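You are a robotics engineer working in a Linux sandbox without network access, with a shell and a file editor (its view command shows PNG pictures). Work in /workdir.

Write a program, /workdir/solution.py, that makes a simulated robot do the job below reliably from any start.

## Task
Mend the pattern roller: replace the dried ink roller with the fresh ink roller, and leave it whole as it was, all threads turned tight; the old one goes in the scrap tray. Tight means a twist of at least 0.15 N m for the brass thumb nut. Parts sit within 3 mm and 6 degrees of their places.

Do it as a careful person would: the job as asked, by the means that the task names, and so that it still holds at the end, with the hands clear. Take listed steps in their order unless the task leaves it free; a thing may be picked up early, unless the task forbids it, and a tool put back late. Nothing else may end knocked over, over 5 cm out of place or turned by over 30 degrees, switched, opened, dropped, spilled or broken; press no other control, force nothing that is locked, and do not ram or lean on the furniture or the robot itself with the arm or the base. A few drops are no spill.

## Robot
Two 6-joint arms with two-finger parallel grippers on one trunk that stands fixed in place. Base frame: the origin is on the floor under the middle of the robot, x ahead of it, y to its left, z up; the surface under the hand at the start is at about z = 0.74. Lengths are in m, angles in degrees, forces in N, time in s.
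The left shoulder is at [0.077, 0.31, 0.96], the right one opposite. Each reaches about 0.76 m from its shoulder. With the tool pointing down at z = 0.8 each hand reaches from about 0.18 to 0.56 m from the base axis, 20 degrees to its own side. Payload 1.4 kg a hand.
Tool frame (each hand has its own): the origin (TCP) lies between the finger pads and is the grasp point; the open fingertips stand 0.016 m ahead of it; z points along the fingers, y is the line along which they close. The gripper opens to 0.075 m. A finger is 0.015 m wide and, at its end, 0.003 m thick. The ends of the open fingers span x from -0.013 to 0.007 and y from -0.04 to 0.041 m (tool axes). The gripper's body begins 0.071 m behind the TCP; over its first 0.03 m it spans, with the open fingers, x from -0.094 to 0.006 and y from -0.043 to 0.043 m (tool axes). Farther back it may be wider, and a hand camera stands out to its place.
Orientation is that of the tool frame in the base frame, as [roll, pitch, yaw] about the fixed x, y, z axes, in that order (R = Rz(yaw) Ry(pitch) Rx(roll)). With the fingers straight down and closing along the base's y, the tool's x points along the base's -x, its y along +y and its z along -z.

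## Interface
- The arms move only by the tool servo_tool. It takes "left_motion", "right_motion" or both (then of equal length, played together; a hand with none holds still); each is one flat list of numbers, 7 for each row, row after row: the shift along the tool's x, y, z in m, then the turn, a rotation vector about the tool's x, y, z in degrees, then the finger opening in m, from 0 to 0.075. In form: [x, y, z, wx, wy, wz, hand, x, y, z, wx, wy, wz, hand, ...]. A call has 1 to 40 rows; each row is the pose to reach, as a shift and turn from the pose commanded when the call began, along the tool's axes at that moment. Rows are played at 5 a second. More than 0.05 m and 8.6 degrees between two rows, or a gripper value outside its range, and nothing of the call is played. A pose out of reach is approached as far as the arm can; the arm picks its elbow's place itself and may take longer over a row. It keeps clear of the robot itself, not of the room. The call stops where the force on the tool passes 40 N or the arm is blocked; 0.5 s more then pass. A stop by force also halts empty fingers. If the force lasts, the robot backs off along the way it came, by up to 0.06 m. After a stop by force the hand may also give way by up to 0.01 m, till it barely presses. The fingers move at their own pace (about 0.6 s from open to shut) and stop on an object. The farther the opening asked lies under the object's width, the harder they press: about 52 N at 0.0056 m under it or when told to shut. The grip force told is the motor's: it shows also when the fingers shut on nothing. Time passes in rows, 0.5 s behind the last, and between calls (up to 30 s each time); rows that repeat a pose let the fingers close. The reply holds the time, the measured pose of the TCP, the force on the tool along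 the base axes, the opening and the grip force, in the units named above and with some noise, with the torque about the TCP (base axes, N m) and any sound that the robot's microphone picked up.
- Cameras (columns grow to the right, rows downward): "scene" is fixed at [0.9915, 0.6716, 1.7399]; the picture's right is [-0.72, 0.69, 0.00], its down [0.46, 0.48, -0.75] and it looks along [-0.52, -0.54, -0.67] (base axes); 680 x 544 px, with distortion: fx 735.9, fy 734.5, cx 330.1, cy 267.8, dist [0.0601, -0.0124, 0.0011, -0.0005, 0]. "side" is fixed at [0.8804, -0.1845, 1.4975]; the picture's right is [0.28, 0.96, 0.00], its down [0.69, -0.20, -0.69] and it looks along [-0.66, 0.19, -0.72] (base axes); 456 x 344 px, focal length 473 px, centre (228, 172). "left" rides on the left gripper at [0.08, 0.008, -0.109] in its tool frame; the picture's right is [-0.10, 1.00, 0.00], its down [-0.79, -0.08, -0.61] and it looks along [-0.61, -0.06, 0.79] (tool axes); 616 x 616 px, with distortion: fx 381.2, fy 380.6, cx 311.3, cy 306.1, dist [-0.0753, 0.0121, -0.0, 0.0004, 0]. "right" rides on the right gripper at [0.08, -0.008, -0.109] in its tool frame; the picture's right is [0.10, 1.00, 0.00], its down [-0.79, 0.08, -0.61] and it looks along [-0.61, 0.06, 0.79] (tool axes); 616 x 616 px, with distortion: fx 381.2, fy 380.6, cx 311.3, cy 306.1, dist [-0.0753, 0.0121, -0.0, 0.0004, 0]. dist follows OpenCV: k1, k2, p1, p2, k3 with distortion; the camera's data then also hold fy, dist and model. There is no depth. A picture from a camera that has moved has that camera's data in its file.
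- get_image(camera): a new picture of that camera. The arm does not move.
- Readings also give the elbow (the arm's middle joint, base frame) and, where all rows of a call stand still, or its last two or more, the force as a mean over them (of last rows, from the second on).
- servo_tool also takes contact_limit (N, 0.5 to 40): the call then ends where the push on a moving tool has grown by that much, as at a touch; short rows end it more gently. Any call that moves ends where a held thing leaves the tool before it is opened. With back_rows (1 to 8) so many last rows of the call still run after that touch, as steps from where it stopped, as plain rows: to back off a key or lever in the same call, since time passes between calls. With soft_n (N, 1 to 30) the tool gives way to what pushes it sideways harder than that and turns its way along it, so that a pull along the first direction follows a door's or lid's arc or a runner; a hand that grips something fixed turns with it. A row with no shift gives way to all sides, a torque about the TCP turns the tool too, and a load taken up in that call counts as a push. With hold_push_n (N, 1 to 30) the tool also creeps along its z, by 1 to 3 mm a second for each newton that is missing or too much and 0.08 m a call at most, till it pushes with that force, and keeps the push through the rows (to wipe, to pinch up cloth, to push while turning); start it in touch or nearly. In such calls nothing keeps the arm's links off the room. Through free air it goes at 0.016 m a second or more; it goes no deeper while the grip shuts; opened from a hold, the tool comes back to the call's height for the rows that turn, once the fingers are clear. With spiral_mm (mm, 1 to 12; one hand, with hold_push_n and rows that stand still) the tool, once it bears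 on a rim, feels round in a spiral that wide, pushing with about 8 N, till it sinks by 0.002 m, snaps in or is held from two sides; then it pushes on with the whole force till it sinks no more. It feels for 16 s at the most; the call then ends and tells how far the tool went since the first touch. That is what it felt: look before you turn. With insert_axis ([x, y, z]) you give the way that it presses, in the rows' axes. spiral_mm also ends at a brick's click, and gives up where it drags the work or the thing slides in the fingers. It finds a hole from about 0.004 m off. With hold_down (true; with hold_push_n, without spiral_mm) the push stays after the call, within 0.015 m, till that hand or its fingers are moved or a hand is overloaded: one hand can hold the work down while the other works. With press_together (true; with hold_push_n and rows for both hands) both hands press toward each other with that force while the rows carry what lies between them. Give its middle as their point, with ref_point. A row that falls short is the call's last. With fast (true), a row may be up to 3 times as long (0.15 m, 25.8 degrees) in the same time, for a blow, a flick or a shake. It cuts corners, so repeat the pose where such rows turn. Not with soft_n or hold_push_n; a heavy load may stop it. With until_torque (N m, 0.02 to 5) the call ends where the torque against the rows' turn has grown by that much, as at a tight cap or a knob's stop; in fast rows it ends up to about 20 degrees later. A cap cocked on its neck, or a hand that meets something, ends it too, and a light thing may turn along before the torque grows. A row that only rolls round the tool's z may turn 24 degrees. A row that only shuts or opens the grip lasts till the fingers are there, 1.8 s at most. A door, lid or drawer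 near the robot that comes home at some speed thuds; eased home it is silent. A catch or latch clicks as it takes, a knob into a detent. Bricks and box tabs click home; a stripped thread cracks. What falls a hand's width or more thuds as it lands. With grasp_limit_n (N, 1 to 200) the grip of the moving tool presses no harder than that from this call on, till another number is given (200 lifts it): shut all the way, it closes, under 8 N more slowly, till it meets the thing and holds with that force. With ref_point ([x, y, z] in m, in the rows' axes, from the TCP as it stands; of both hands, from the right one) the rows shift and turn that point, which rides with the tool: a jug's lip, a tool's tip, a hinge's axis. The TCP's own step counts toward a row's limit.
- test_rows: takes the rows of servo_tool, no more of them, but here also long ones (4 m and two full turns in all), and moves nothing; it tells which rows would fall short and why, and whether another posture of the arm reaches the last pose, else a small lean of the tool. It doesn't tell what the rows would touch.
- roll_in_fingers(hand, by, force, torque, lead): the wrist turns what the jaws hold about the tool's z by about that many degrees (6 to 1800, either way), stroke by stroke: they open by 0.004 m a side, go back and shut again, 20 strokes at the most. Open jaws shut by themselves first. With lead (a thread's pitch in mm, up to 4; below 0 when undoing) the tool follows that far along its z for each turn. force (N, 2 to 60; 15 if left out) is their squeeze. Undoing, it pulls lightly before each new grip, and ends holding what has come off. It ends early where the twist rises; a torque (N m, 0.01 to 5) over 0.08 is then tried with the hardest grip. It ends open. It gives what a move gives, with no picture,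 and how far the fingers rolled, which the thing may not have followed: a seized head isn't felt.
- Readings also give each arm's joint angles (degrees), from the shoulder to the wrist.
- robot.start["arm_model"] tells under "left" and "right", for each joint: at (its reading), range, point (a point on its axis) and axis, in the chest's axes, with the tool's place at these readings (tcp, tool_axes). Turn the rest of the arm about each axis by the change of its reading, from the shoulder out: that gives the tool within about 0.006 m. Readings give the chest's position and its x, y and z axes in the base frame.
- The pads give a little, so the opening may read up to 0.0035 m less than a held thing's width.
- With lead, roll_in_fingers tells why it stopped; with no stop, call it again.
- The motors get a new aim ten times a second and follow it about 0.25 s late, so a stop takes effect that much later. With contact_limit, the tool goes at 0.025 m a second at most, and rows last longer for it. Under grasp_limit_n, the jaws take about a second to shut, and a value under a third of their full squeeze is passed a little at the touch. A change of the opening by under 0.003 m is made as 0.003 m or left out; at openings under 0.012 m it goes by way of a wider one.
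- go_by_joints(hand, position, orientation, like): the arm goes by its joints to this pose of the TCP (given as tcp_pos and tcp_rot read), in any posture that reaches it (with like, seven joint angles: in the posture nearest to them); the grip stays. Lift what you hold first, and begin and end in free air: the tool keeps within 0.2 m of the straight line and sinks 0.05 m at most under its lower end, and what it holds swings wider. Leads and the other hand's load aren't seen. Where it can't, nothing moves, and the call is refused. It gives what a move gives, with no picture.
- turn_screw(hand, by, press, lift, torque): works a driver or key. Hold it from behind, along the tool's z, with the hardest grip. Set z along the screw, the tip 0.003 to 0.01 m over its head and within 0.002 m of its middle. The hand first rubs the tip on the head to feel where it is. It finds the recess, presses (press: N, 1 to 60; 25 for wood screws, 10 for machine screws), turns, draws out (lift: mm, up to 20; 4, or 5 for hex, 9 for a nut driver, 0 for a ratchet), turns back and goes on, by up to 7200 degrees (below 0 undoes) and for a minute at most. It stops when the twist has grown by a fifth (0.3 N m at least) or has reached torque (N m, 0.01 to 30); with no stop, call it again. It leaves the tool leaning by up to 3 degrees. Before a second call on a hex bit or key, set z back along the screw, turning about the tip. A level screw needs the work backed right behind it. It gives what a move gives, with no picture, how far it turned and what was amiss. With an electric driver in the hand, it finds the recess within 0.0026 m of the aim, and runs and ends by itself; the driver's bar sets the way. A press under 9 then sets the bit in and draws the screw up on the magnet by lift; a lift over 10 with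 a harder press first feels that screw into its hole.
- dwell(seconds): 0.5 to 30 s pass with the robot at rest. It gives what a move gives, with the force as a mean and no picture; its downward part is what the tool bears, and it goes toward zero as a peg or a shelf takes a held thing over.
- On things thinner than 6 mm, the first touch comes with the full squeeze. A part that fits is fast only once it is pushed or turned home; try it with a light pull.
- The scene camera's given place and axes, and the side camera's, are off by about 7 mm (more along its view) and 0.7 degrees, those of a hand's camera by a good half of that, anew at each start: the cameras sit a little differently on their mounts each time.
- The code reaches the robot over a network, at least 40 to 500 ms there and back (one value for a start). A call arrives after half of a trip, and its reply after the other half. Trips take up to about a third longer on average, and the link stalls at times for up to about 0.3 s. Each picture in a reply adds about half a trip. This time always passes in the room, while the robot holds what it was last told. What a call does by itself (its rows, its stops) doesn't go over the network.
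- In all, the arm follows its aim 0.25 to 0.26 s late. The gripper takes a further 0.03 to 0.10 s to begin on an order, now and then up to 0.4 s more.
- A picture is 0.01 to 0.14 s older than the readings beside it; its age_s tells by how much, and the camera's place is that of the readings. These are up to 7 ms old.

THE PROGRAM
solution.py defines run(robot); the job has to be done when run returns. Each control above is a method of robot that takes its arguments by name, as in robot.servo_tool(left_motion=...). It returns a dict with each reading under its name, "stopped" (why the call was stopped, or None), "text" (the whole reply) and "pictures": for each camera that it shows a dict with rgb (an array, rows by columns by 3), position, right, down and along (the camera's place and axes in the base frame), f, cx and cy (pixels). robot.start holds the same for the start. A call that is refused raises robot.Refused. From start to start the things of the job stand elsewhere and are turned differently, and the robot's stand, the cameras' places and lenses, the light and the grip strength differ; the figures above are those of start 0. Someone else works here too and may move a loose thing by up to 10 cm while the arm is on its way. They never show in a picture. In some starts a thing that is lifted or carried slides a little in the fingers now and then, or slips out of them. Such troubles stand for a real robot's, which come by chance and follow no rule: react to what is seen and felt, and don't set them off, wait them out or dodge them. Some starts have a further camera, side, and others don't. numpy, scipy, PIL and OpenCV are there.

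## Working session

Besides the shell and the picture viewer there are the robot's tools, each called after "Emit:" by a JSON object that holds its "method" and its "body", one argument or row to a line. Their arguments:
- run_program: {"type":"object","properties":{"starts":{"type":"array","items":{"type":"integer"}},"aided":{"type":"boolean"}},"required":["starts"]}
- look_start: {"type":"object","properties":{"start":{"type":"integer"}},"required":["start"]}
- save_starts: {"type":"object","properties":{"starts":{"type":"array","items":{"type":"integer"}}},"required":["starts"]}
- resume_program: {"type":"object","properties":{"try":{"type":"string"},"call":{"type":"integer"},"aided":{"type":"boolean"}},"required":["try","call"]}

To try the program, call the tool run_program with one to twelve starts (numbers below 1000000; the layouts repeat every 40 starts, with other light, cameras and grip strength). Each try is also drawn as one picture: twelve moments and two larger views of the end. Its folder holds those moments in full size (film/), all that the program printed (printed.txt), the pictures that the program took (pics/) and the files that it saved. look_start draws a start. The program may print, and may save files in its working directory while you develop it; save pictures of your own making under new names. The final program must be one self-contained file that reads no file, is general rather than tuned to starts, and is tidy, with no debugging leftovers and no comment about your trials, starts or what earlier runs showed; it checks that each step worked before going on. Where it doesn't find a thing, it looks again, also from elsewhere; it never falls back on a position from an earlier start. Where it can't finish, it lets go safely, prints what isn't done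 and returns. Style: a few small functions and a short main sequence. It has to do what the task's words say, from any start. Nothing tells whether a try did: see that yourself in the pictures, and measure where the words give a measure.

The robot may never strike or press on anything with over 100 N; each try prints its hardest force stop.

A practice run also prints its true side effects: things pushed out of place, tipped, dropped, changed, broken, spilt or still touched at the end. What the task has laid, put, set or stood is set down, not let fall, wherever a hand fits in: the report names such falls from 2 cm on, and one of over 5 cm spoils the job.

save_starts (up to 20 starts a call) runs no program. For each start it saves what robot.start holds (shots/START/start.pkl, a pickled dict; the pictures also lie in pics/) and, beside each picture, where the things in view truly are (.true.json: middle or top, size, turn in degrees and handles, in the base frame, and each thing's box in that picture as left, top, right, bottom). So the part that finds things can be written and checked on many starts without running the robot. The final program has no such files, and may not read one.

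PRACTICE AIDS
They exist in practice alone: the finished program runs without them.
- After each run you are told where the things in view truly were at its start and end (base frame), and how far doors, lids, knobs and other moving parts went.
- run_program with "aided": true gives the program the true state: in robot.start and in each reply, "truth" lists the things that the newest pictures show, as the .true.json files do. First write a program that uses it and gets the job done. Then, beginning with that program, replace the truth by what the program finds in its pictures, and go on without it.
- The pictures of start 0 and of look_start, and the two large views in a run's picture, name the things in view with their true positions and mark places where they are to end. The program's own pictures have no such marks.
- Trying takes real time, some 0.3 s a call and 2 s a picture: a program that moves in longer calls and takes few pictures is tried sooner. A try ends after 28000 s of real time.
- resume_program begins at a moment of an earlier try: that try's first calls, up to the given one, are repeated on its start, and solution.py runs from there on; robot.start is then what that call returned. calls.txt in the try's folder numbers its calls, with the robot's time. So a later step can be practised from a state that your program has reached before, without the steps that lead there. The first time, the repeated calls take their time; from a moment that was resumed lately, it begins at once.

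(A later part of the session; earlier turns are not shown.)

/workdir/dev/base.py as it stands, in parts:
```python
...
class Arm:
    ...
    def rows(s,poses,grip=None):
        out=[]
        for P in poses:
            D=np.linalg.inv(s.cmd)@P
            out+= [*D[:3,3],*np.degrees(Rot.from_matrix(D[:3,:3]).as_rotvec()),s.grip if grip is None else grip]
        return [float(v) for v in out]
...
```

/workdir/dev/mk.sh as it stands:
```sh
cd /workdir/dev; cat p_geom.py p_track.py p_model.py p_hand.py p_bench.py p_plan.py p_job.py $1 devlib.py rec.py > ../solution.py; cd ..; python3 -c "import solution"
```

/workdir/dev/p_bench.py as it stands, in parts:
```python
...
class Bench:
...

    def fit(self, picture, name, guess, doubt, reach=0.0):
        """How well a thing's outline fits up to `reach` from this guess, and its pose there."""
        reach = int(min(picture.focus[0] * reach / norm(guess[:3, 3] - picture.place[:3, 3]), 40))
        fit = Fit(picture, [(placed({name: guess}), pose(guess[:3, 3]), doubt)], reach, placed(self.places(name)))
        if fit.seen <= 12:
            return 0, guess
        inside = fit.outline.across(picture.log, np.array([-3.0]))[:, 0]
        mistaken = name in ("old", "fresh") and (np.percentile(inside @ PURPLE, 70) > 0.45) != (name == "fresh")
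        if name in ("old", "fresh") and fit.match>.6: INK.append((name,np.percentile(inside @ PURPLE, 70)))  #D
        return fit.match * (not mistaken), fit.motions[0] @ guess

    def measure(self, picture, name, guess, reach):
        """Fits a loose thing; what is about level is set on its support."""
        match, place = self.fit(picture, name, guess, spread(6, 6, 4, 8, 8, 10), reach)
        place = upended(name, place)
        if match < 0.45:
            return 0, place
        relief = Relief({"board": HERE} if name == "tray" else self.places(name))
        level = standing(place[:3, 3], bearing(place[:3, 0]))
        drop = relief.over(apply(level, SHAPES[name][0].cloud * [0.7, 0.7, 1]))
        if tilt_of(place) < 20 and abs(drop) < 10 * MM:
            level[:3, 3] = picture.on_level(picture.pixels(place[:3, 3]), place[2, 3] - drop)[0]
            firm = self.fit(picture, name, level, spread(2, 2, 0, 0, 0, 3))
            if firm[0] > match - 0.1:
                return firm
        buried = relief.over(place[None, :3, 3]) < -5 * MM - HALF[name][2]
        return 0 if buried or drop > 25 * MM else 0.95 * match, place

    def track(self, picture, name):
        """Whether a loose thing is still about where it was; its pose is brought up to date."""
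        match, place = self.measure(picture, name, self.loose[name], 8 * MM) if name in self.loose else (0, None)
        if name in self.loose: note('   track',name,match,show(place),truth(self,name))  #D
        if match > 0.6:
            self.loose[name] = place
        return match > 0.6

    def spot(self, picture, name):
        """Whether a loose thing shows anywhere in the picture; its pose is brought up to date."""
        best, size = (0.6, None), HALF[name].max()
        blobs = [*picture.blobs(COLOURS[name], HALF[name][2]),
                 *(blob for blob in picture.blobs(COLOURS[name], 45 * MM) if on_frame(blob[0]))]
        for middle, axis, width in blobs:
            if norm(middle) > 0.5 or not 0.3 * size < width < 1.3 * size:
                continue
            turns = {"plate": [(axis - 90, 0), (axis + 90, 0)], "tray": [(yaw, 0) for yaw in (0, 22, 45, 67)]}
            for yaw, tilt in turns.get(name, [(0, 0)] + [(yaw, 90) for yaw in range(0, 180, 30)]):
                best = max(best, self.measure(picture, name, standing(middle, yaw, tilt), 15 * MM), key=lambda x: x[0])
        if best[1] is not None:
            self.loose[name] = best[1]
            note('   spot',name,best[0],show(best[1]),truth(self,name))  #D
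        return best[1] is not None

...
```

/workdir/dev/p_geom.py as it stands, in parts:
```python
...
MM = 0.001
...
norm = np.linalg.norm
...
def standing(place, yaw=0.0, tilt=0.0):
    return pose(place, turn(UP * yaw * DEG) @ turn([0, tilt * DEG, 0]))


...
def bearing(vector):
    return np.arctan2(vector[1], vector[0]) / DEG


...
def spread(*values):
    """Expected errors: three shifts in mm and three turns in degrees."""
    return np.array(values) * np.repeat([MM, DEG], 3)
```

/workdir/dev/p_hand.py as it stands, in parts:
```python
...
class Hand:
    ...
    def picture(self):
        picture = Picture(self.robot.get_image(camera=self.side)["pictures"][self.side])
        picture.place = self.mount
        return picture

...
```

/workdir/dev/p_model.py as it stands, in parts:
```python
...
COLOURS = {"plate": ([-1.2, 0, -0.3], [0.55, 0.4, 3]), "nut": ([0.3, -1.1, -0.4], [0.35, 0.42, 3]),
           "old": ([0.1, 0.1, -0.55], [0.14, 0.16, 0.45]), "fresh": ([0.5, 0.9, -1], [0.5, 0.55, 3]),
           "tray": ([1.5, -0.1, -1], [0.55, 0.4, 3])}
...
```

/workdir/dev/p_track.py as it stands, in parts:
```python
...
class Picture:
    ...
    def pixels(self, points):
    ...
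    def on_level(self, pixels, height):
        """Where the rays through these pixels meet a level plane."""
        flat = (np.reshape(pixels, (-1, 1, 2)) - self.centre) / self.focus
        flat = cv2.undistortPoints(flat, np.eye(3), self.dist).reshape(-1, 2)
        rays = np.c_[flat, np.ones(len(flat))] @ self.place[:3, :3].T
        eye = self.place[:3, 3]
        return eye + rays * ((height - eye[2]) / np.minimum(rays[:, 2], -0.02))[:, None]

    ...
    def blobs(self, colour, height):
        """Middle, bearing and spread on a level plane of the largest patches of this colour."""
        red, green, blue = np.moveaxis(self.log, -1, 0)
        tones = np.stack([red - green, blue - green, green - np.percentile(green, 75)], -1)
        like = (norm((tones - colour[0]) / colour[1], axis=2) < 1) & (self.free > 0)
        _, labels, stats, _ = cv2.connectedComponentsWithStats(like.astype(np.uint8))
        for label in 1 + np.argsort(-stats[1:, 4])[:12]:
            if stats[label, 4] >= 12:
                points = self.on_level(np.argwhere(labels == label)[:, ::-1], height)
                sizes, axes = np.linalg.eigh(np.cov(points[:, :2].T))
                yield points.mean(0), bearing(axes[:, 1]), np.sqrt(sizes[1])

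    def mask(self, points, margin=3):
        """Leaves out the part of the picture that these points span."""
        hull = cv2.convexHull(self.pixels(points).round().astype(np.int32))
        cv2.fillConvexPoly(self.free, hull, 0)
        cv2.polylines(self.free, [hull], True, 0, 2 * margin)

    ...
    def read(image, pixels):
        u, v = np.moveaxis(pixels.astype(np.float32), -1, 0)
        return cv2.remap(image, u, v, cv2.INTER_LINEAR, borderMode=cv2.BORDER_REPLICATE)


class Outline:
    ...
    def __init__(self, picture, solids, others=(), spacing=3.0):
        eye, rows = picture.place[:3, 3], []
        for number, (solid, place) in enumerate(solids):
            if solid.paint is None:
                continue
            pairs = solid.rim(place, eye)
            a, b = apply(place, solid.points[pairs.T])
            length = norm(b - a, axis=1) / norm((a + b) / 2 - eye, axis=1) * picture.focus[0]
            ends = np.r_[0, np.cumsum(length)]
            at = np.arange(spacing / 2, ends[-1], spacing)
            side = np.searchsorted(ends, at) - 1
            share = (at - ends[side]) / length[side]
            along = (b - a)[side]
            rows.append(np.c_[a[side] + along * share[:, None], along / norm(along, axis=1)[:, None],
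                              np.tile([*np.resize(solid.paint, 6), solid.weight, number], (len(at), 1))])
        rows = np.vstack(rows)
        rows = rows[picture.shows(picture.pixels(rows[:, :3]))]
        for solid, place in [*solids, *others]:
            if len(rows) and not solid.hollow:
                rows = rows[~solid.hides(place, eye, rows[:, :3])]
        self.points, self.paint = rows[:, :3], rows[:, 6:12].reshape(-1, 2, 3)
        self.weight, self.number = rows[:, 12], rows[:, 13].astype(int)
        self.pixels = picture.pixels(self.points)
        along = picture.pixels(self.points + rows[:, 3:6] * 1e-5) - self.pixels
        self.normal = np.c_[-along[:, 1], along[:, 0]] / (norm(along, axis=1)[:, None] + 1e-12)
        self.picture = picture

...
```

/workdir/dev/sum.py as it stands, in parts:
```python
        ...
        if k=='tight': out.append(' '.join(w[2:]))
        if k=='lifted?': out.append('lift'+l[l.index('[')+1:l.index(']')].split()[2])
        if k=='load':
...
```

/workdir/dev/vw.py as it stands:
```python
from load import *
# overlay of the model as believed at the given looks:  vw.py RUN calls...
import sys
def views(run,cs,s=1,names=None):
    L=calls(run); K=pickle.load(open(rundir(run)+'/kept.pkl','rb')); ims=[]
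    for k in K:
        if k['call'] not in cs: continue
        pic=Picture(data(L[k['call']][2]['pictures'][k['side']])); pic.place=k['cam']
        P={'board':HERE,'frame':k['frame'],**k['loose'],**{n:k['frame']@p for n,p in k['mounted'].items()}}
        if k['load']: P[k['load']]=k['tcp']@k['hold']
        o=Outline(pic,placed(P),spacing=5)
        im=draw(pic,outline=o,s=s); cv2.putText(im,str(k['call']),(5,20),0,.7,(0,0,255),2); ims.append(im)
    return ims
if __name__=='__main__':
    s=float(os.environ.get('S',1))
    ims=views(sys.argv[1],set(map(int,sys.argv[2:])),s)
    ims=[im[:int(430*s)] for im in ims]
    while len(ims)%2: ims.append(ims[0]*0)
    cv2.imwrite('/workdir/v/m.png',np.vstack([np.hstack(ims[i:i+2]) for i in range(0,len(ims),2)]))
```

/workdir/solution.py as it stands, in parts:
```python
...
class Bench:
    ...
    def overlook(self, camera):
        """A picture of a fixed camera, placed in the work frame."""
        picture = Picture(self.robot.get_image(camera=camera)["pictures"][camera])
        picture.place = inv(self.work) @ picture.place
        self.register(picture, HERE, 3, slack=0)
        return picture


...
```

View /workdir/v/m.png

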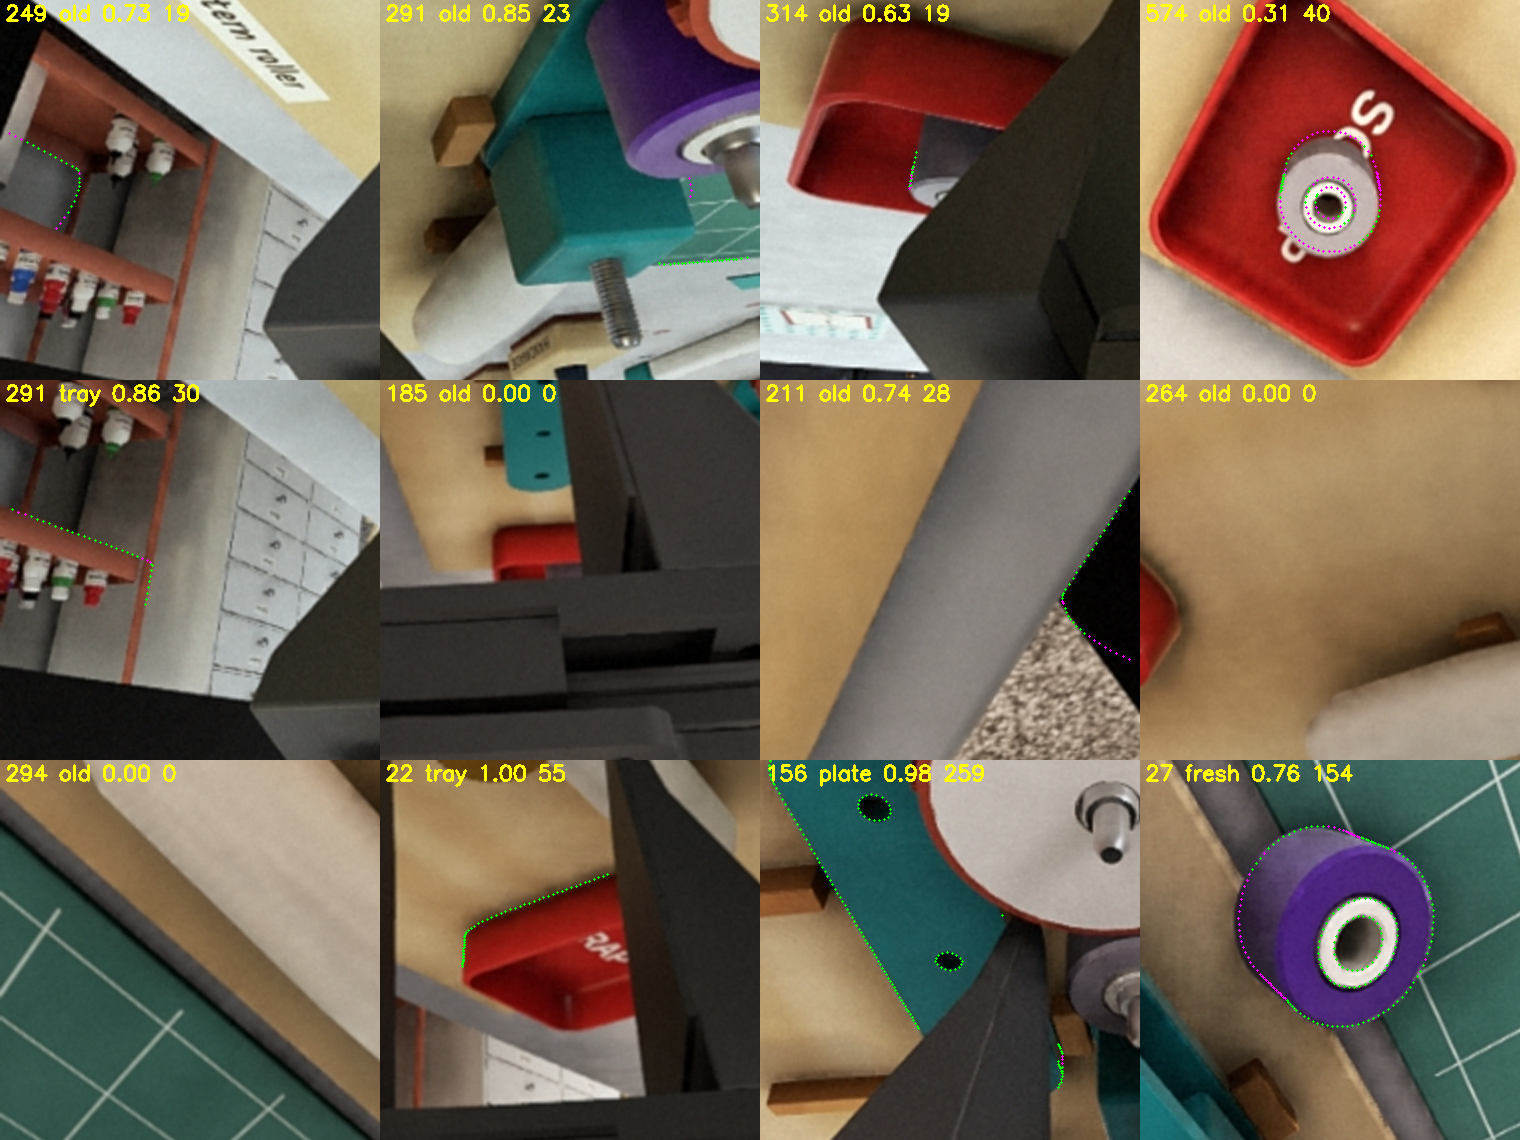

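```bash
cd /workdir/dev; cat > ed.py <<'EOF'
def sub(f,a,b):
    s=open(f).read(); assert s.count(a)==1,(f,s.count(a),a); open(f,'w').write(s.replace(a,b))
def cut(f,a,z,b):
    s=open(f).read(); i=s.index(a); j=s.index(z,i) if z else len(s); open(f,'w').write(s[:i]+b+s[j:])
EOF
python3 - <<'EOF'
from ed import *
f='p_track.py'
sub(f,'''        rows = np.vstack(rows)
''','''        whole, rows = len(rows[0]), np.vstack(rows)
''')
sub(f,'''        self.pixels = picture.pixels(self.points)
''','''        self.pixels, self.shown = picture.pixels(self.points), (self.number == 0).sum() / max(whole, 1)
''')
cut(f,'        like = (norm','    def mask','''        for tone in np.reshape(colour[0], (-1, 3)):
            like = (norm((tones - tone) / colour[1], axis=2) < 1) & (self.free > 0)
            _, labels, stats, _ = cv2.connectedComponentsWithStats(like.astype(np.uint8))
            for label in 1 + np.argsort(-stats[1:, 4])[:12]:
                if stats[label, 4] >= 12:
                    points = self.on_level(np.argwhere(labels == label)[:, ::-1], height)
                    sizes, axes = np.linalg.eigh(np.cov(points[:, :2].T))
                    yield points.mean(0), bearing(axes[:, 1]), np.sqrt(sizes[1])

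''')
f='p_model.py'
sub(f,'''"old": ([0.1, 0.1, -0.55], [0.14, 0.16, 0.45]), "fresh"''','''"old": ([0.1, 0.1, -0.7, 0.05, 0.08, -0.25], [0.18, 0.18, 0.5]), "fresh"''')
f='p_bench.py'
sub(f,'def fit(self, picture, name, guess, doubt, reach=0.0):','def fit(self, picture, name, guess, doubt, reach=0.0, shown=0.25):')
sub(f,'if fit.seen <= 12:','if fit.seen <= 12 or fit.outline.shown < shown:')
sub(f,'def measure(self, picture, name, guess, reach):','def measure(self, picture, name, guess, reach, shown):')
sub(f,'spread(6, 6, 4, 8, 8, 10), reach)','spread(6, 6, 4, 8, 8, 10), reach, shown)')
sub(f,'self.loose[name], 8 * MM)','self.loose[name], 8 * MM, 0.25)')
sub(f,'''                best = max(best, self.measure(picture, name, standing(middle, yaw, tilt), 15 * MM), key=lambda x: x[0])
''','''                found = self.measure(picture, name, standing(middle, yaw, tilt), 15 * MM, 0.6)
                best = max(best, found, key=lambda row: row[0])
''')
EOF
export OMP_NUM_THREADS=1 OPENBLAS_NUM_THREADS=1
time (python3 reg.py spot 015_start1 >o1 & python3 reg.py spot 015_start3 015_start18 015_start23 >o2; wait; cat o1 o2); cat t13.py
```

```text
015_start1 nut vis 15 miss [206, 296, 300, 320] wrong [] med 1.1
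015_start1 plate vis 24 miss [215, 286, 288, 291, 305] wrong [(206, 20), (243, 22), (284, 20)] med 1.9
015_start1 old vis 20 miss [284, 286, 288, 291, 312, 320] wrong [] med 3.2
015_start1 fresh vis 6 miss [249, 279] wrong [] med 0.6
015_start1 tray vis 27 miss [201, 206, 286, 288, 291, 312, 314, 320] wrong [] med 4.1
ink {'old': array([-0.03, -0.03,  0.01,  0.76,  0.77]), 'fresh': array([0.54, 0.54, 0.64, 0.76, 0.76])}
015_start3 nut vis 7 miss [220, 259] wrong [] med 1.2
015_start3 plate vis 17 miss [183, 185] wrong [(159, 20)] med 2.0
015_start3 old vis 6 miss [259] wrong [(205, 210)] med 1.8
015_start3 fresh vis 8 miss [129, 149, 191, 205] wrong [] med 0.9
015_start3 tray vis 23 miss [13, 15, 22, 28, 34, 40, 46, 52, 58, 64, 70, 76] wrong [(457, 6)] med 2.8
015_start18 nut vis 4 miss [148] wrong [] med 1.2
015_start18 plate vis 10 miss [152, 154, 156, 162, 170, 172] wrong [] med 2.7
015_start18 old vis 2 miss [] wrong [] med 2.7
015_start18 fresh vis 35 miss [21, 33, 39, 71, 85, 104, 109, 117, 122, 156, 172, 177] wrong [(13, 9), (15, 12), (27, 10), (45, 12), (58, 8), (65, 11), (77, 9), (98, 12)] med 1.0
015_start18 tray vis 7 miss [] wrong [] med 3.3
015_start23 nut vis 2 miss [] wrong [] med 1.2
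015_start23 plate vis 2 miss [] wrong [] med 2.6
015_start23 fresh vis 4 miss [147, 152] wrong [] med 2.2
015_start23 tray vis 19 miss [] wrong [] med 4.2
ink {'old': array([-0.03, -0.03, -0.  ,  0.85,  0.9 ]), 'fresh': array([0.57, 0.58, 0.74, 1.22, 1.22])}
from load import *
for s in range(int(sys.argv[1]),40,int(sys.argv[2])):
    st,T,W=shot(s); t0=time.time(); o=[]
    for cam in('scene','side'):
        if cam not in st['pictures']: continue
        w=find_board(Picture(st['pictures'][cam]),.749)
        if w is None: o.append(cam+' NONE'); continue
        o.append(cam+' '+fmt([mmdeg(gap(w,W)).round(0)]))
        b=Bench(Replay(st)); b.work=standing([*w[:2,3],.749],bearing(w[:3,0])); pic=b.overlook(st['pictures'][cam])
        for n in('fresh','tray'):
            t=T[NAMES[n]]
            o.append(fmt([(b.loose[n][:3,3]-apply(inv(W),t['centre'])).round(3)*1000,'%d/%d'%(tilt_of(b.loose[n]),t['tilt'])]) if b.spot(pic,n) else n+' NONE')
    print(s,' '.join(o).replace('. ',' ').replace('.]',']').replace('  ',' '),'%.0fs'%(time.time()-t0),flush=True)
real	4m50.209s
user	8m39.855s
sys	0m8.999s
```

```bash
cd /workdir; python3 - <<'EOF'
import sys; sys.path.insert(0,'dev')
from ed import *
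sub('dev/sum.py',"if k=='lifted?': out.append('lift'+l[l.index('[')+1:l.index(']')].split()[2])","if k=='lifted?': out.append('lift%.0f/%.1f'%tuple(map(float,l[l.index('[')+1:l.index(']')].split()[1:])))")
sub('dev/t13.py',"pic=b.overlook(st['pictures'][cam])","b.robot.next=None; b.robot.get_image=lambda camera:st; pic=b.overlook(cam)")
EOF
sh dev/mk.sh; python3 -m pyflakes solution.py 2>&1 | head
```

```text
python3.13: No module named pyflakes
```

Emit:
{"method": "run_program", "body": {
  "starts": [18,23,8,35],
  "aided": true
}}

```text
start 18: the program ran to its end; ended at 926 s after 447 calls; force stops 0; side effects: none; picture: runs/016_start18/film.png
truly, at the start (base frame, m): stamp wheel middle [0.37, 0.095, 0.77], turned -90.0 degrees; fresh ink roller middle [0.42, 0.034, 0.759], turned -109.0 degrees; side plate middle [0.37, 0.049, 0.788], turned -90.0 degrees; brass thumb nut middle [0.37, 0.007, 0.796], turned -90.0 degrees; dried ink roller middle [0.37, 0.051, 0.77], turned -90.0 degrees; roller scrap top [0.251, 0.133, 0.753], turned -61.0 degrees; scrap tray middle [0.251, 0.133, 0.761], turned -61.0 degrees; pattern roller board middle [0.31, 0.0, 0.75], turned -90.0 degrees; roller frame middle [0.37, 0.003, 0.775], turned -90.0 degrees; ink pad middle [0.52, 0.28, 0.748], turned -90.0 degrees; word stamp middle [0.47, -0.23, 0.777], turned -90.0 degrees; craft mat middle [0.52, 0.02, 0.741], turned -90.0 degrees; card offcut middle [0.55, -0.165, 0.741], turned -168.0 degrees; ink pad middle [0.52, 0.42, 0.748], turned -90.0 degrees; word stamp middle [0.47, -0.33, 0.777], turned -90.0 degrees; marker middle [0.575, -0.28, 0.747], turned -96.0 degrees
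truly, at the end (base frame, m): stamp wheel middle [0.371, 0.095, 0.77], turned -90.0 degrees; fresh ink roller middle [0.371, 0.052, 0.77], turned -102.0 degrees; side plate middle [0.371, 0.05, 0.788], turned -90.0 degrees; brass thumb nut middle [0.37, 0.007, 0.796], turned 66.0 degrees; dried ink roller middle [0.252, 0.135, 0.766], turned -89.0 degrees; roller scrap top [0.251, 0.133, 0.753], turned -61.0 degrees; chipboard tag middle [0.444, -0.47, 0.8], turned -90.0 degrees; chipboard tag middle [0.466, -0.47, 0.8], turned -90.0 degrees; chipboard tag middle [0.488, -0.47, 0.8], turned -90.0 degrees; word stamp middle [0.47, -0.33, 0.777], turned -90.0 degrees; tag rack middle [0.48, -0.47, 0.759], turned -90.0 degrees; chipboard tag middle [0.515, -0.47, 0.8], turned -90.0 degrees; scrap tray middle [0.251, 0.133, 0.761], turned -61.0 degrees; ink pad middle [0.52, 0.42, 0.748], turned -90.0 degrees; word stamp middle [0.47, -0.23, 0.777], turned -90.0 degrees; ink pad middle [0.52, 0.28, 0.748], turned -90.0 degrees
truly, parts that move: tag punch lever turns from 0 (shut) to 26 (open) degrees: -0 at the start, -0 to -0 on the way, -0 at the end
The thumb nut bears a twist of 0.29 N m.
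The pattern roller is mended and the dried roller lies in the scrap tray.

start 23: the program ran to its end; ended at 481 s after 236 calls; force stops 0; side effects: none; picture: runs/016_start23/film.png
truly, at the start (base frame, m): stamp wheel middle [0.37, 0.045, 0.77], turned -90.0 degrees; fresh ink roller middle [0.184, 0.156, 0.755], turned 89.0 degrees; side plate middle [0.37, -0.001, 0.788], turned -90.0 degrees; brass thumb nut middle [0.37, -0.043, 0.796], turned -90.0 degrees; dried ink roller middle [0.37, 0.001, 0.77], turned -90.0 degrees; roller scrap top [0.295, -0.215, 0.753], turned -90.0 degrees; pattern roller board middle [0.31, -0.05, 0.75], turned -90.0 degrees; roller frame middle [0.37, -0.047, 0.775], turned -90.0 degrees; scrap tray middle [0.295, -0.215, 0.761], turned -90.0 degrees; ink pad middle [0.52, 0.23, 0.748], turned -90.0 degrees; word stamp middle [0.47, -0.28, 0.777], turned -90.0 degrees; craft mat middle [0.52, -0.03, 0.741], turned -90.0 degrees; ink pad middle [0.52, 0.37, 0.748], turned -90.0 degrees; card offcut middle [0.55, -0.215, 0.741], turned -168.0 degrees; word stamp middle [0.47, -0.38, 0.777], turned -90.0 degrees
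truly, at the end (base frame, m): stamp wheel middle [0.37, 0.045, 0.77], turned -91.0 degrees; fresh ink roller middle [0.184, 0.156, 0.755], turned 89.0 degrees; side plate middle [0.282, -0.033, 0.76], turned -90.0 degrees; brass thumb nut middle [0.32, -0.107, 0.754], turned 95.0 degrees; dried ink roller middle [0.297, -0.216, 0.766], turned -69.0 degrees; roller scrap top [0.295, -0.215, 0.753], turned -90.0 degrees; chipboard tag middle [0.445, -0.52, 0.8], turned -90.0 degrees; chipboard tag middle [0.467, -0.52, 0.8], turned -90.0 degrees; scrap tray middle [0.295, -0.215, 0.761], turned -90.0 degrees; word stamp middle [0.47, -0.38, 0.777], turned -90.0 degrees; tag rack middle [0.48, -0.52, 0.759], turned -90.0 degrees; word stamp middle [0.47, -0.28, 0.777], turned -90.0 degrees; ink pad middle [0.52, 0.37, 0.748], turned -90.0 degrees; note card middle [0.467, 0.52, 0.741], turned -90.0 degrees; ink pad middle [0.52, 0.23, 0.748], turned -90.0 degrees; marker middle [0.575, -0.33, 0.747], turned -96.0 degrees
truly, parts that move: tag punch lever turns from 0 (shut) to 26 (open) degrees: -0 at the start, -0 to -0 on the way, -0 at the end; eyelet press handle turns from 0 (shut) to 60 (open) degrees: -0 at the start, -0 to -0 on the way, -0 at the end
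Not finished: the fresh roller is nowhere to be seen.

start 8: the program ran to its end; ended at 771 s after 388 calls; force stops 0; side effects: none; picture: runs/016_start8/film.png
truly, at the start (base frame, m): stamp wheel middle [0.37, 0.145, 0.77], turned -90.0 degrees; fresh ink roller middle [0.29, 0.134, 0.762], turned 81.0 degrees; side plate middle [0.37, 0.099, 0.788], turned -90.0 degrees; brass thumb nut middle [0.37, 0.057, 0.796], turned -90.0 degrees; dried ink roller middle [0.37, 0.101, 0.77], turned -90.0 degrees; roller scrap top [0.295, -0.115, 0.753], turned -90.0 degrees; scrap tray middle [0.295, -0.115, 0.761], turned -90.0 degrees; pattern roller board middle [0.31, 0.05, 0.75], turned -90.0 degrees; roller frame middle [0.37, 0.053, 0.775], turned -90.0 degrees; word stamp middle [0.47, -0.18, 0.777], turned -90.0 degrees; ink pad middle [0.52, 0.33, 0.748], turned -90.0 degrees; craft mat middle [0.52, 0.07, 0.741], turned -90.0 degrees; word stamp middle [0.47, -0.28, 0.777], turned -90.0 degrees; card offcut middle [0.55, -0.115, 0.741], turned -168.0 degrees; ink pad middle [0.52, 0.47, 0.748], turned -90.0 degrees; marker middle [0.575, -0.23, 0.747], turned -96.0 degrees
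truly, at the end (base frame, m): stamp wheel middle [0.371, 0.145, 0.77], turned -90.0 degrees; fresh ink roller middle [0.371, 0.102, 0.77], turned 80.0 degrees; side plate middle [0.371, 0.099, 0.788], turned -90.0 degrees; brass thumb nut middle [0.37, 0.057, 0.796], turned -121.0 degrees; dried ink roller middle [0.294, -0.117, 0.766], turned -89.0 degrees; roller scrap top [0.295, -0.115, 0.753], turned -90.0 degrees; chipboard tag middle [0.444, -0.42, 0.8], turned -90.0 degrees; chipboard tag middle [0.466, -0.42, 0.8], turned -90.0 degrees; chipboard tag middle [0.488, -0.42, 0.8], turned -90.0 degrees; tag rack middle [0.48, -0.42, 0.759], turned -90.0 degrees; chipboard tag middle [0.515, -0.42, 0.8], turned -90.0 degrees; word stamp middle [0.47, -0.28, 0.777], turned -90.0 degrees; ink pad middle [0.52, 0.47, 0.748], turned -90.0 degrees; ink pad middle [0.52, 0.33, 0.748], turned -90.0 degrees; scrap tray middle [0.295, -0.115, 0.761], turned -90.0 degrees; word stamp middle [0.47, -0.18, 0.777], turned -90.0 degrees
The thumb nut bears a twist of 0.28 N m.
The pattern roller is mended and the dried roller lies in the scrap tray.

start 35: the program ran to its end; ended at 846 s after 487 calls; force stops 0; side effects: none; picture: runs/016_start35/film.png
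truly, at the start (base frame, m): stamp wheel middle [0.52, 0.095, 0.77], turned -90.0 degrees; fresh ink roller middle [0.347, 0.175, 0.758], turned 11.0 degrees; side plate middle [0.52, 0.049, 0.788], turned -90.0 degrees; brass thumb nut middle [0.52, 0.007, 0.796], turned -90.0 degrees; dried ink roller middle [0.52, 0.051, 0.77], turned -90.0 degrees; roller scrap top [0.445, -0.165, 0.753], turned -90.0 degrees; scrap tray middle [0.445, -0.165, 0.761], turned -90.0 degrees; pattern roller board middle [0.46, 0.0, 0.75], turned -90.0 degrees; roller frame middle [0.52, 0.003, 0.775], turned -90.0 degrees; word stamp middle [0.62, -0.23, 0.777], turned -90.0 degrees; word stamp middle [0.62, -0.33, 0.777], turned -90.0 degrees; craft mat middle [0.67, 0.02, 0.741], turned -90.0 degrees; ink pad middle [0.67, 0.28, 0.748], turned -90.0 degrees
truly, at the end (base frame, m): stamp wheel middle [0.52, 0.096, 0.77], turned -91.0 degrees; fresh ink roller middle [0.52, 0.052, 0.77], turned 2.0 degrees; side plate middle [0.52, 0.05, 0.788], turned -90.0 degrees; brass thumb nut middle [0.52, 0.008, 0.796], turned -45.0 degrees; dried ink roller middle [0.446, -0.164, 0.766], turned -73.0 degrees; roller scrap top [0.445, -0.164, 0.753], turned -90.0 degrees; scrap tray middle [0.445, -0.164, 0.761], turned -90.0 degrees; chipboard tag middle [0.594, -0.47, 0.8], turned -90.0 degrees; chipboard tag middle [0.616, -0.47, 0.8], turned -90.0 degrees; word stamp middle [0.62, -0.33, 0.777], turned -90.0 degrees; tag rack middle [0.63, -0.47, 0.759], turned -90.0 degrees
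truly, parts that move: tag punch lever turns from 0 (shut) to 26 (open) degrees: -0 at the start, -0 to -0 on the way, -0 at the end
The thumb nut bears a twist of 0.27 N m.
The pattern roller is mended and the dried roller lies in the scrap tray.
```

```bash
cd /workdir; python3 dev/sum.py 016; grep -v -e '   fit' runs/016_start23/notes.txt | tail -42 | cut -c1-200
```

```text
== 016_start18 447 926s real time 1598.90 | The thumb nut bears a twist of 0.29 N m. The pattern roller is mended and the dried roller lies in the scrap tray.
  spot:fresh 15strokes 
  111 nut l[-10. 15. 3.6 15. 0. ] lift1/0.1 lift5/0.3 spot:tray 
  137 plate r[90. 15. 5.5 15. 0. ] lift1/0.4 lift5/0.3 
  165 old l[-90. 15. 5. 15. 0.] lift1/-0.1 lift4/-0.3 lift8/-0.4 
  194 fresh l[-9.34 15. 7. 28.76 0. ] BLIND@209 BLIND@214 
  215 fresh l[-90. 15. 5. 15. 0.] al2>z28.23 al1>z0.06 
  244 plate r[90. 15. 5.5 15. 0. ] al5>z-1.09 
  276 nut l[-50. 15. 3.6 15. 0. ] al3>z4.69 al2>z-0.28 13strokes tight 0.00 0.29 -0.00 spot:tray
== 016_start23 236 480s real time 761.22 | Not finished: the fresh roller is nowhere to be seen.
  spot:fresh spot:tray 15strokes 
  109 nut l[-10. 15. 3.6 15. 0. ] lift2/-0.0 lift4/0.1 lift7/0.1 
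  138 plate r[90. 15. 5.5 15. 0. ] lift1/0.5 lift4/0.4 lift9/1.2 
  169 old l[-90. 22. 5. 22. 0.] lift1/-0.1 lift4/-0.2 lift8/-0.2 
  201 fresh l[ 2.87 36. 7. -28. 27.43] SHORT@202["row 13 (row 13: the arm would meet the robot's body; short by 0.01 m and 2.0 degrees)"]  SHORT@203["row 2 (row 2: the arm would meet the robot's body; short by 0.012 m and 2.0 degrees)"] [ BLIND@204 spot:fresh
== 016_start35 487 845s real time 1558.69 | The thumb nut bears a twist of 0.27 N m. The pattern roller is mended and the dried roller lies in the scrap tray.
  spot:fresh spot:tray 20strokes 
  152 nut l[-10. 22. 3.6 22. 0. ] lift1/0.4 lift4/0.1 lift8/0.2 
  180 plate l[-90. 22. 5.5 22. 0. ] lift2/0.1 lift7/0.2 
  209 old l[-90. 36. 5. 36. 0.] lift1/-0.1 lift4/0.0 lift7/-0.2 
  239 fresh l[-2.9 15. 7. -9.7 0. ] spot:fresh 
  247 fresh l[-0.4 22. 7. -1.91 0. ] 
  266 fresh l[-90. 22. 5. 22. 0.] al3>z27.85 al2>z-0.19 
  300 plate l[-90. 22. 1.8 22. 0. ] al3>z0.04 
  326 nut l[-10. 22. 3.6 22. 0. ] al3>z0.09 16strokes tight 0.02 0.27 0.00 spot:tray
== 016_start8 388 770s real time 1396.26 | The thumb nut bears a twist of 0.28 N m. The pattern roller is mended and the dried roller lies in the scrap tray.
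  spot:fresh spot:tray 14strokes 
  106 nut l[-90. 15. 3.6 15. 0. ] lift1/-0.4 lift5/-0.4 
  131 plate l[-90. 15. 1.8 15. 0. ] lift2/-0.3 lift5/-0.4 
  156 old l[-90. 15. 5. 15. 0.] lift1/-0.3 lift5/-0.3 
  186 fresh l[-90. 15. 5. 15. 0.] al3>z28.11 al1>z-0.1 
  216 plate l[-90. 15. 5.5 15. 0. ] al2>z-0.11 
  240 nut l[-90. 15. 3.6 15. 0. ] al1>z4.26 al1>z-0.63 13strokes tight 0.01 0.28 -0.00 spot:tray
178 365s look left [-12.6   16.92  -2.5    1.78  -1.97  -2.31] pinch [ 1.15  0.29 27.06] frame [ 0.11 -0.57  0.36]
181 371s gripped old [-1.3  0.1  2.9] [ 0.05 -0.05 -0.01] 28.20 17.00
182 371s look left [-12.27  17.02  -2.89   1.87  -1.88  -2.39] pinch [ 0.51 -0.22 24.57] frame [ 0.31 -0.54 -0.24]
182 371s hold old [-0.2  -0.32 -3.57]
184 373s    load old 0.35 0.35 60 [ 0.26  0.21  0.29  0.11 -0.65 -0.04] tilt 0.00
184 373s look left [-11.92  17.67  -3.52   1.79  -1.72  -2.29] pinch [ 0.84 -0.38 25.34] frame [ 0.13 -0.66 -0.32]
184 373s    lifted? [ 0.    0.78 -0.11] T(0,0,22 -89/0) T(0,-48,26 -90/0)
186 375s    load old 0.40 0.40 69 [ 0.25  0.23  0.31  0.1  -0.64 -0.04] tilt 0.27
186 375s look left [-11.77  17.99  -3.62   1.85  -1.71  -2.23] pinch [ 0.68 -0.15 28.94] frame [ 0.18 -0.66 -0.25]
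186 375s    lifted? [ 0.    4.38 -0.17] T(0,0,26 -89/0) T(0,-48,26 -90/0)
188 377s    load old 0.47 0.46 81 [ 0.25  0.21  0.28  0.23 -0.54 -0.09] tilt 0.28
188 377s look left [-12.26  17.44  -3.56   1.79  -1.68  -2.34] pinch [ 0.58 -0.09 32.59] frame [ 0.13 -0.62 -0.32]
188 377s    lifted? [ 0.    8.02 -0.21] T(0,0,29 -89/0) T(0,-48,26 -90/0)
193 389s    load old 0.94 0.94 163 [ 0.49  0.2   0.1   0.26  0.21 -0.08] tilt 0.31
193 389s look left [-11.88  18.91  -6.45   2.    -2.27  -1.97] pinch [ -73.96 -215.8    45.41] frame [ 0.31 -0.54 -0.24]
193 389s    track tray 0.71 [ -75.3 -217.7   12.9   90.1    0.5] T(-75,-216,12 -90/0)
195 391s    load old 0.94 0.94 164 [ 0.07  0.   -0.09  0.09  0.04 -0.01] tilt 0.45
195 391s look left [-13.84  18.68  -6.99   2.04  -2.28  -2.14] pinch [ -74.78 -216.61   45.05] frame [ 0.31 -0.54 -0.24]
197 395s    short ["stopped in row 2 (left hand): the force on the tool changed by as much as was asked; the commanded pose now lies on the row's line, as far along as th"] [-1.1  1.4  0.3] [-0.04  0.
197 395s down [ -73.6 -216.2   27.7   19.9    0.3]
200 399s look left [-13.41  18.32  -7.41   2.08  -2.35  -2.04] pinch [ -73.41 -217.89   64.25] frame [ 0.31 -0.54 -0.24]
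200 399s    track old 1.00 [ -73.8 -216.9   18.    99.5    0. ] T(-73,-217,17 -69/0)
201 399s    track fresh 0.88 [-182.4  155.8   10.4    1.    87.4] T(-186,155,6 89/90)
201 399s    track tray 0.85 [ -76.8 -218.2   12.    89.5    0. ] T(-75,-216,12 -90/0)
201 399s plan fresh left [  2.87  36.     7.   -28.    27.43] put 50.00 28.00 [-60.   70.   12.7   0.    0. ] (36,)
202 404s    short ["row 13 (row 13: the arm would meet the robot's body; short by 0.01 m and 2.0 degrees)"] [-0.3 -1.3 -0.2] [-0.03 -0.03  0.02] 43.20 0.00
203 405s    short ["row 2 (row 2: the arm would meet the robot's body; short by 0.012 m and 2.0 degrees)"] [ 1.3 -0.4 -0.4] [-0.05  0.04 -0.03] 43.20 0.10
204 405s BLIND left [-13.41  18.32  -7.41   2.08  -2.35  -2.04] pinch [-169.1   113.04   62.83] frame [ 0.31 -0.54 -0.24]
204 405s    track fresh 0 [-181.9  155.8   11.     2.9   88.6] T(-186,155,6 89/90)
206 409s look left [-13.68  20.68  -3.35   1.3   -1.48  -2.96] pinch [-166.34  157.77  154.34] frame [ 0.84 -0.5  -0.29]
207 409s    spot fresh 0.86 [-182.   156.    10.7    0.4   88.1] T(-186,155,6 89/90)
209 412s look left [-13.39  21.07  -3.23   1.17  -1.39  -2.89] pinch [-165.99  156.76  151.36] frame [ 0.9  -0.92  0.01]
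212 417s look left [-13.18  19.19  -2.91   1.44  -1.2   -2.59] pinch [-41.74  -1.52 151.59] frame [ 0.66 -0.4   0.17]
215 426s look right [-17.2   14.96  -0.72   1.44   1.19  -3.12] pinch [ -45.86 -153.9   148.2 ] frame [ 0.36 -0.04 -0.21]
218 434s look left [-13.68  19.84  -2.15   1.29  -0.88  -2.79] pinch [-45.45 162.18 153.84] frame [ 0.33 -0.43  0.08]
220 439s look left [-13.42  18.98  -5.78   1.27  -1.63  -2.69] pinch [-163.08 -101.45  148.84] frame [ 0.47 -0.37  0.19]
222 443s look left [-13.7   20.7   -3.53   1.33  -1.56  -2.92] pinch [-162.45  101.93  152.27] frame [ 0.38 -0.37  0.1 ]
225 452s look right [-14.39  15.06  -2.27   0.58   1.2   -3.28] pinch [  78.01 -105.48  143.55] frame [-0.06  0.01 -0.06]
228 462s look left [-15.71  19.45  -1.96   1.04  -0.77  -2.68] pinch [ 65.85 112.41 153.53] frame [-0.14 -0.11 -0.03]
231 469s look right [-16.86  19.47   1.56   1.93   0.7   -3.27] pinch [ -68.53 -313.15  147.98] frame [0.07 0.14 0.05]
234 475s look left [-13.63  20.81   0.35   1.32  -0.24  -2.63] pinch [-63.29 282.24 154.14] frame [ 0.3  -0.17 -0.03]
236 480s real time 761.22
```

```bash
cd /workdir/dev; S=1.1 python3 vw.py 016_start23 204 206 212 222
```

```text
(no output)
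```

View /workdir/v/m.png

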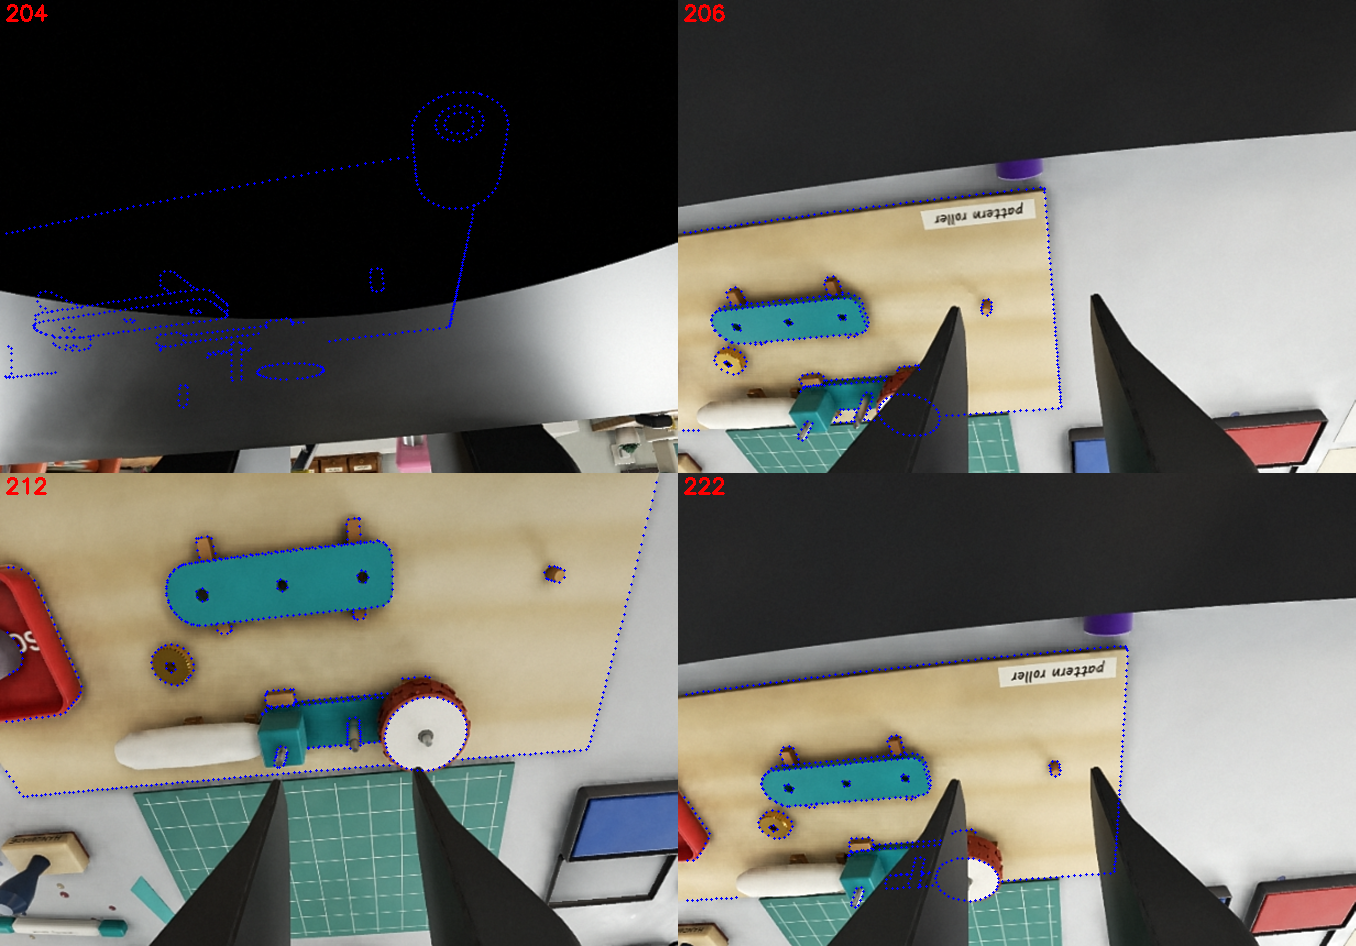

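```bash
cd /workdir; python3 - <<'EOF'
import cv2,numpy as np,glob
a=cv2.imread('shots/23/pics/000_scene.png'); b=cv2.imread(sorted(glob.glob('runs/016_start23/pics/*scene.png'))[-1])
print(glob.glob('shots/23/pics/*.png'))
cv2.imwrite('v/m.png',cv2.resize(np.hstack([a,b]),None,fx=1.15,fy=1.15))
EOF
grep -n "test_rows" -r runs/*/calls.txt | head -3
```

```text
['shots/23/pics/000_scene.png', 'shots/23/pics/000_left.png', 'shots/23/pics/000_right.png', 'shots/23/pics/000_side.png']
```

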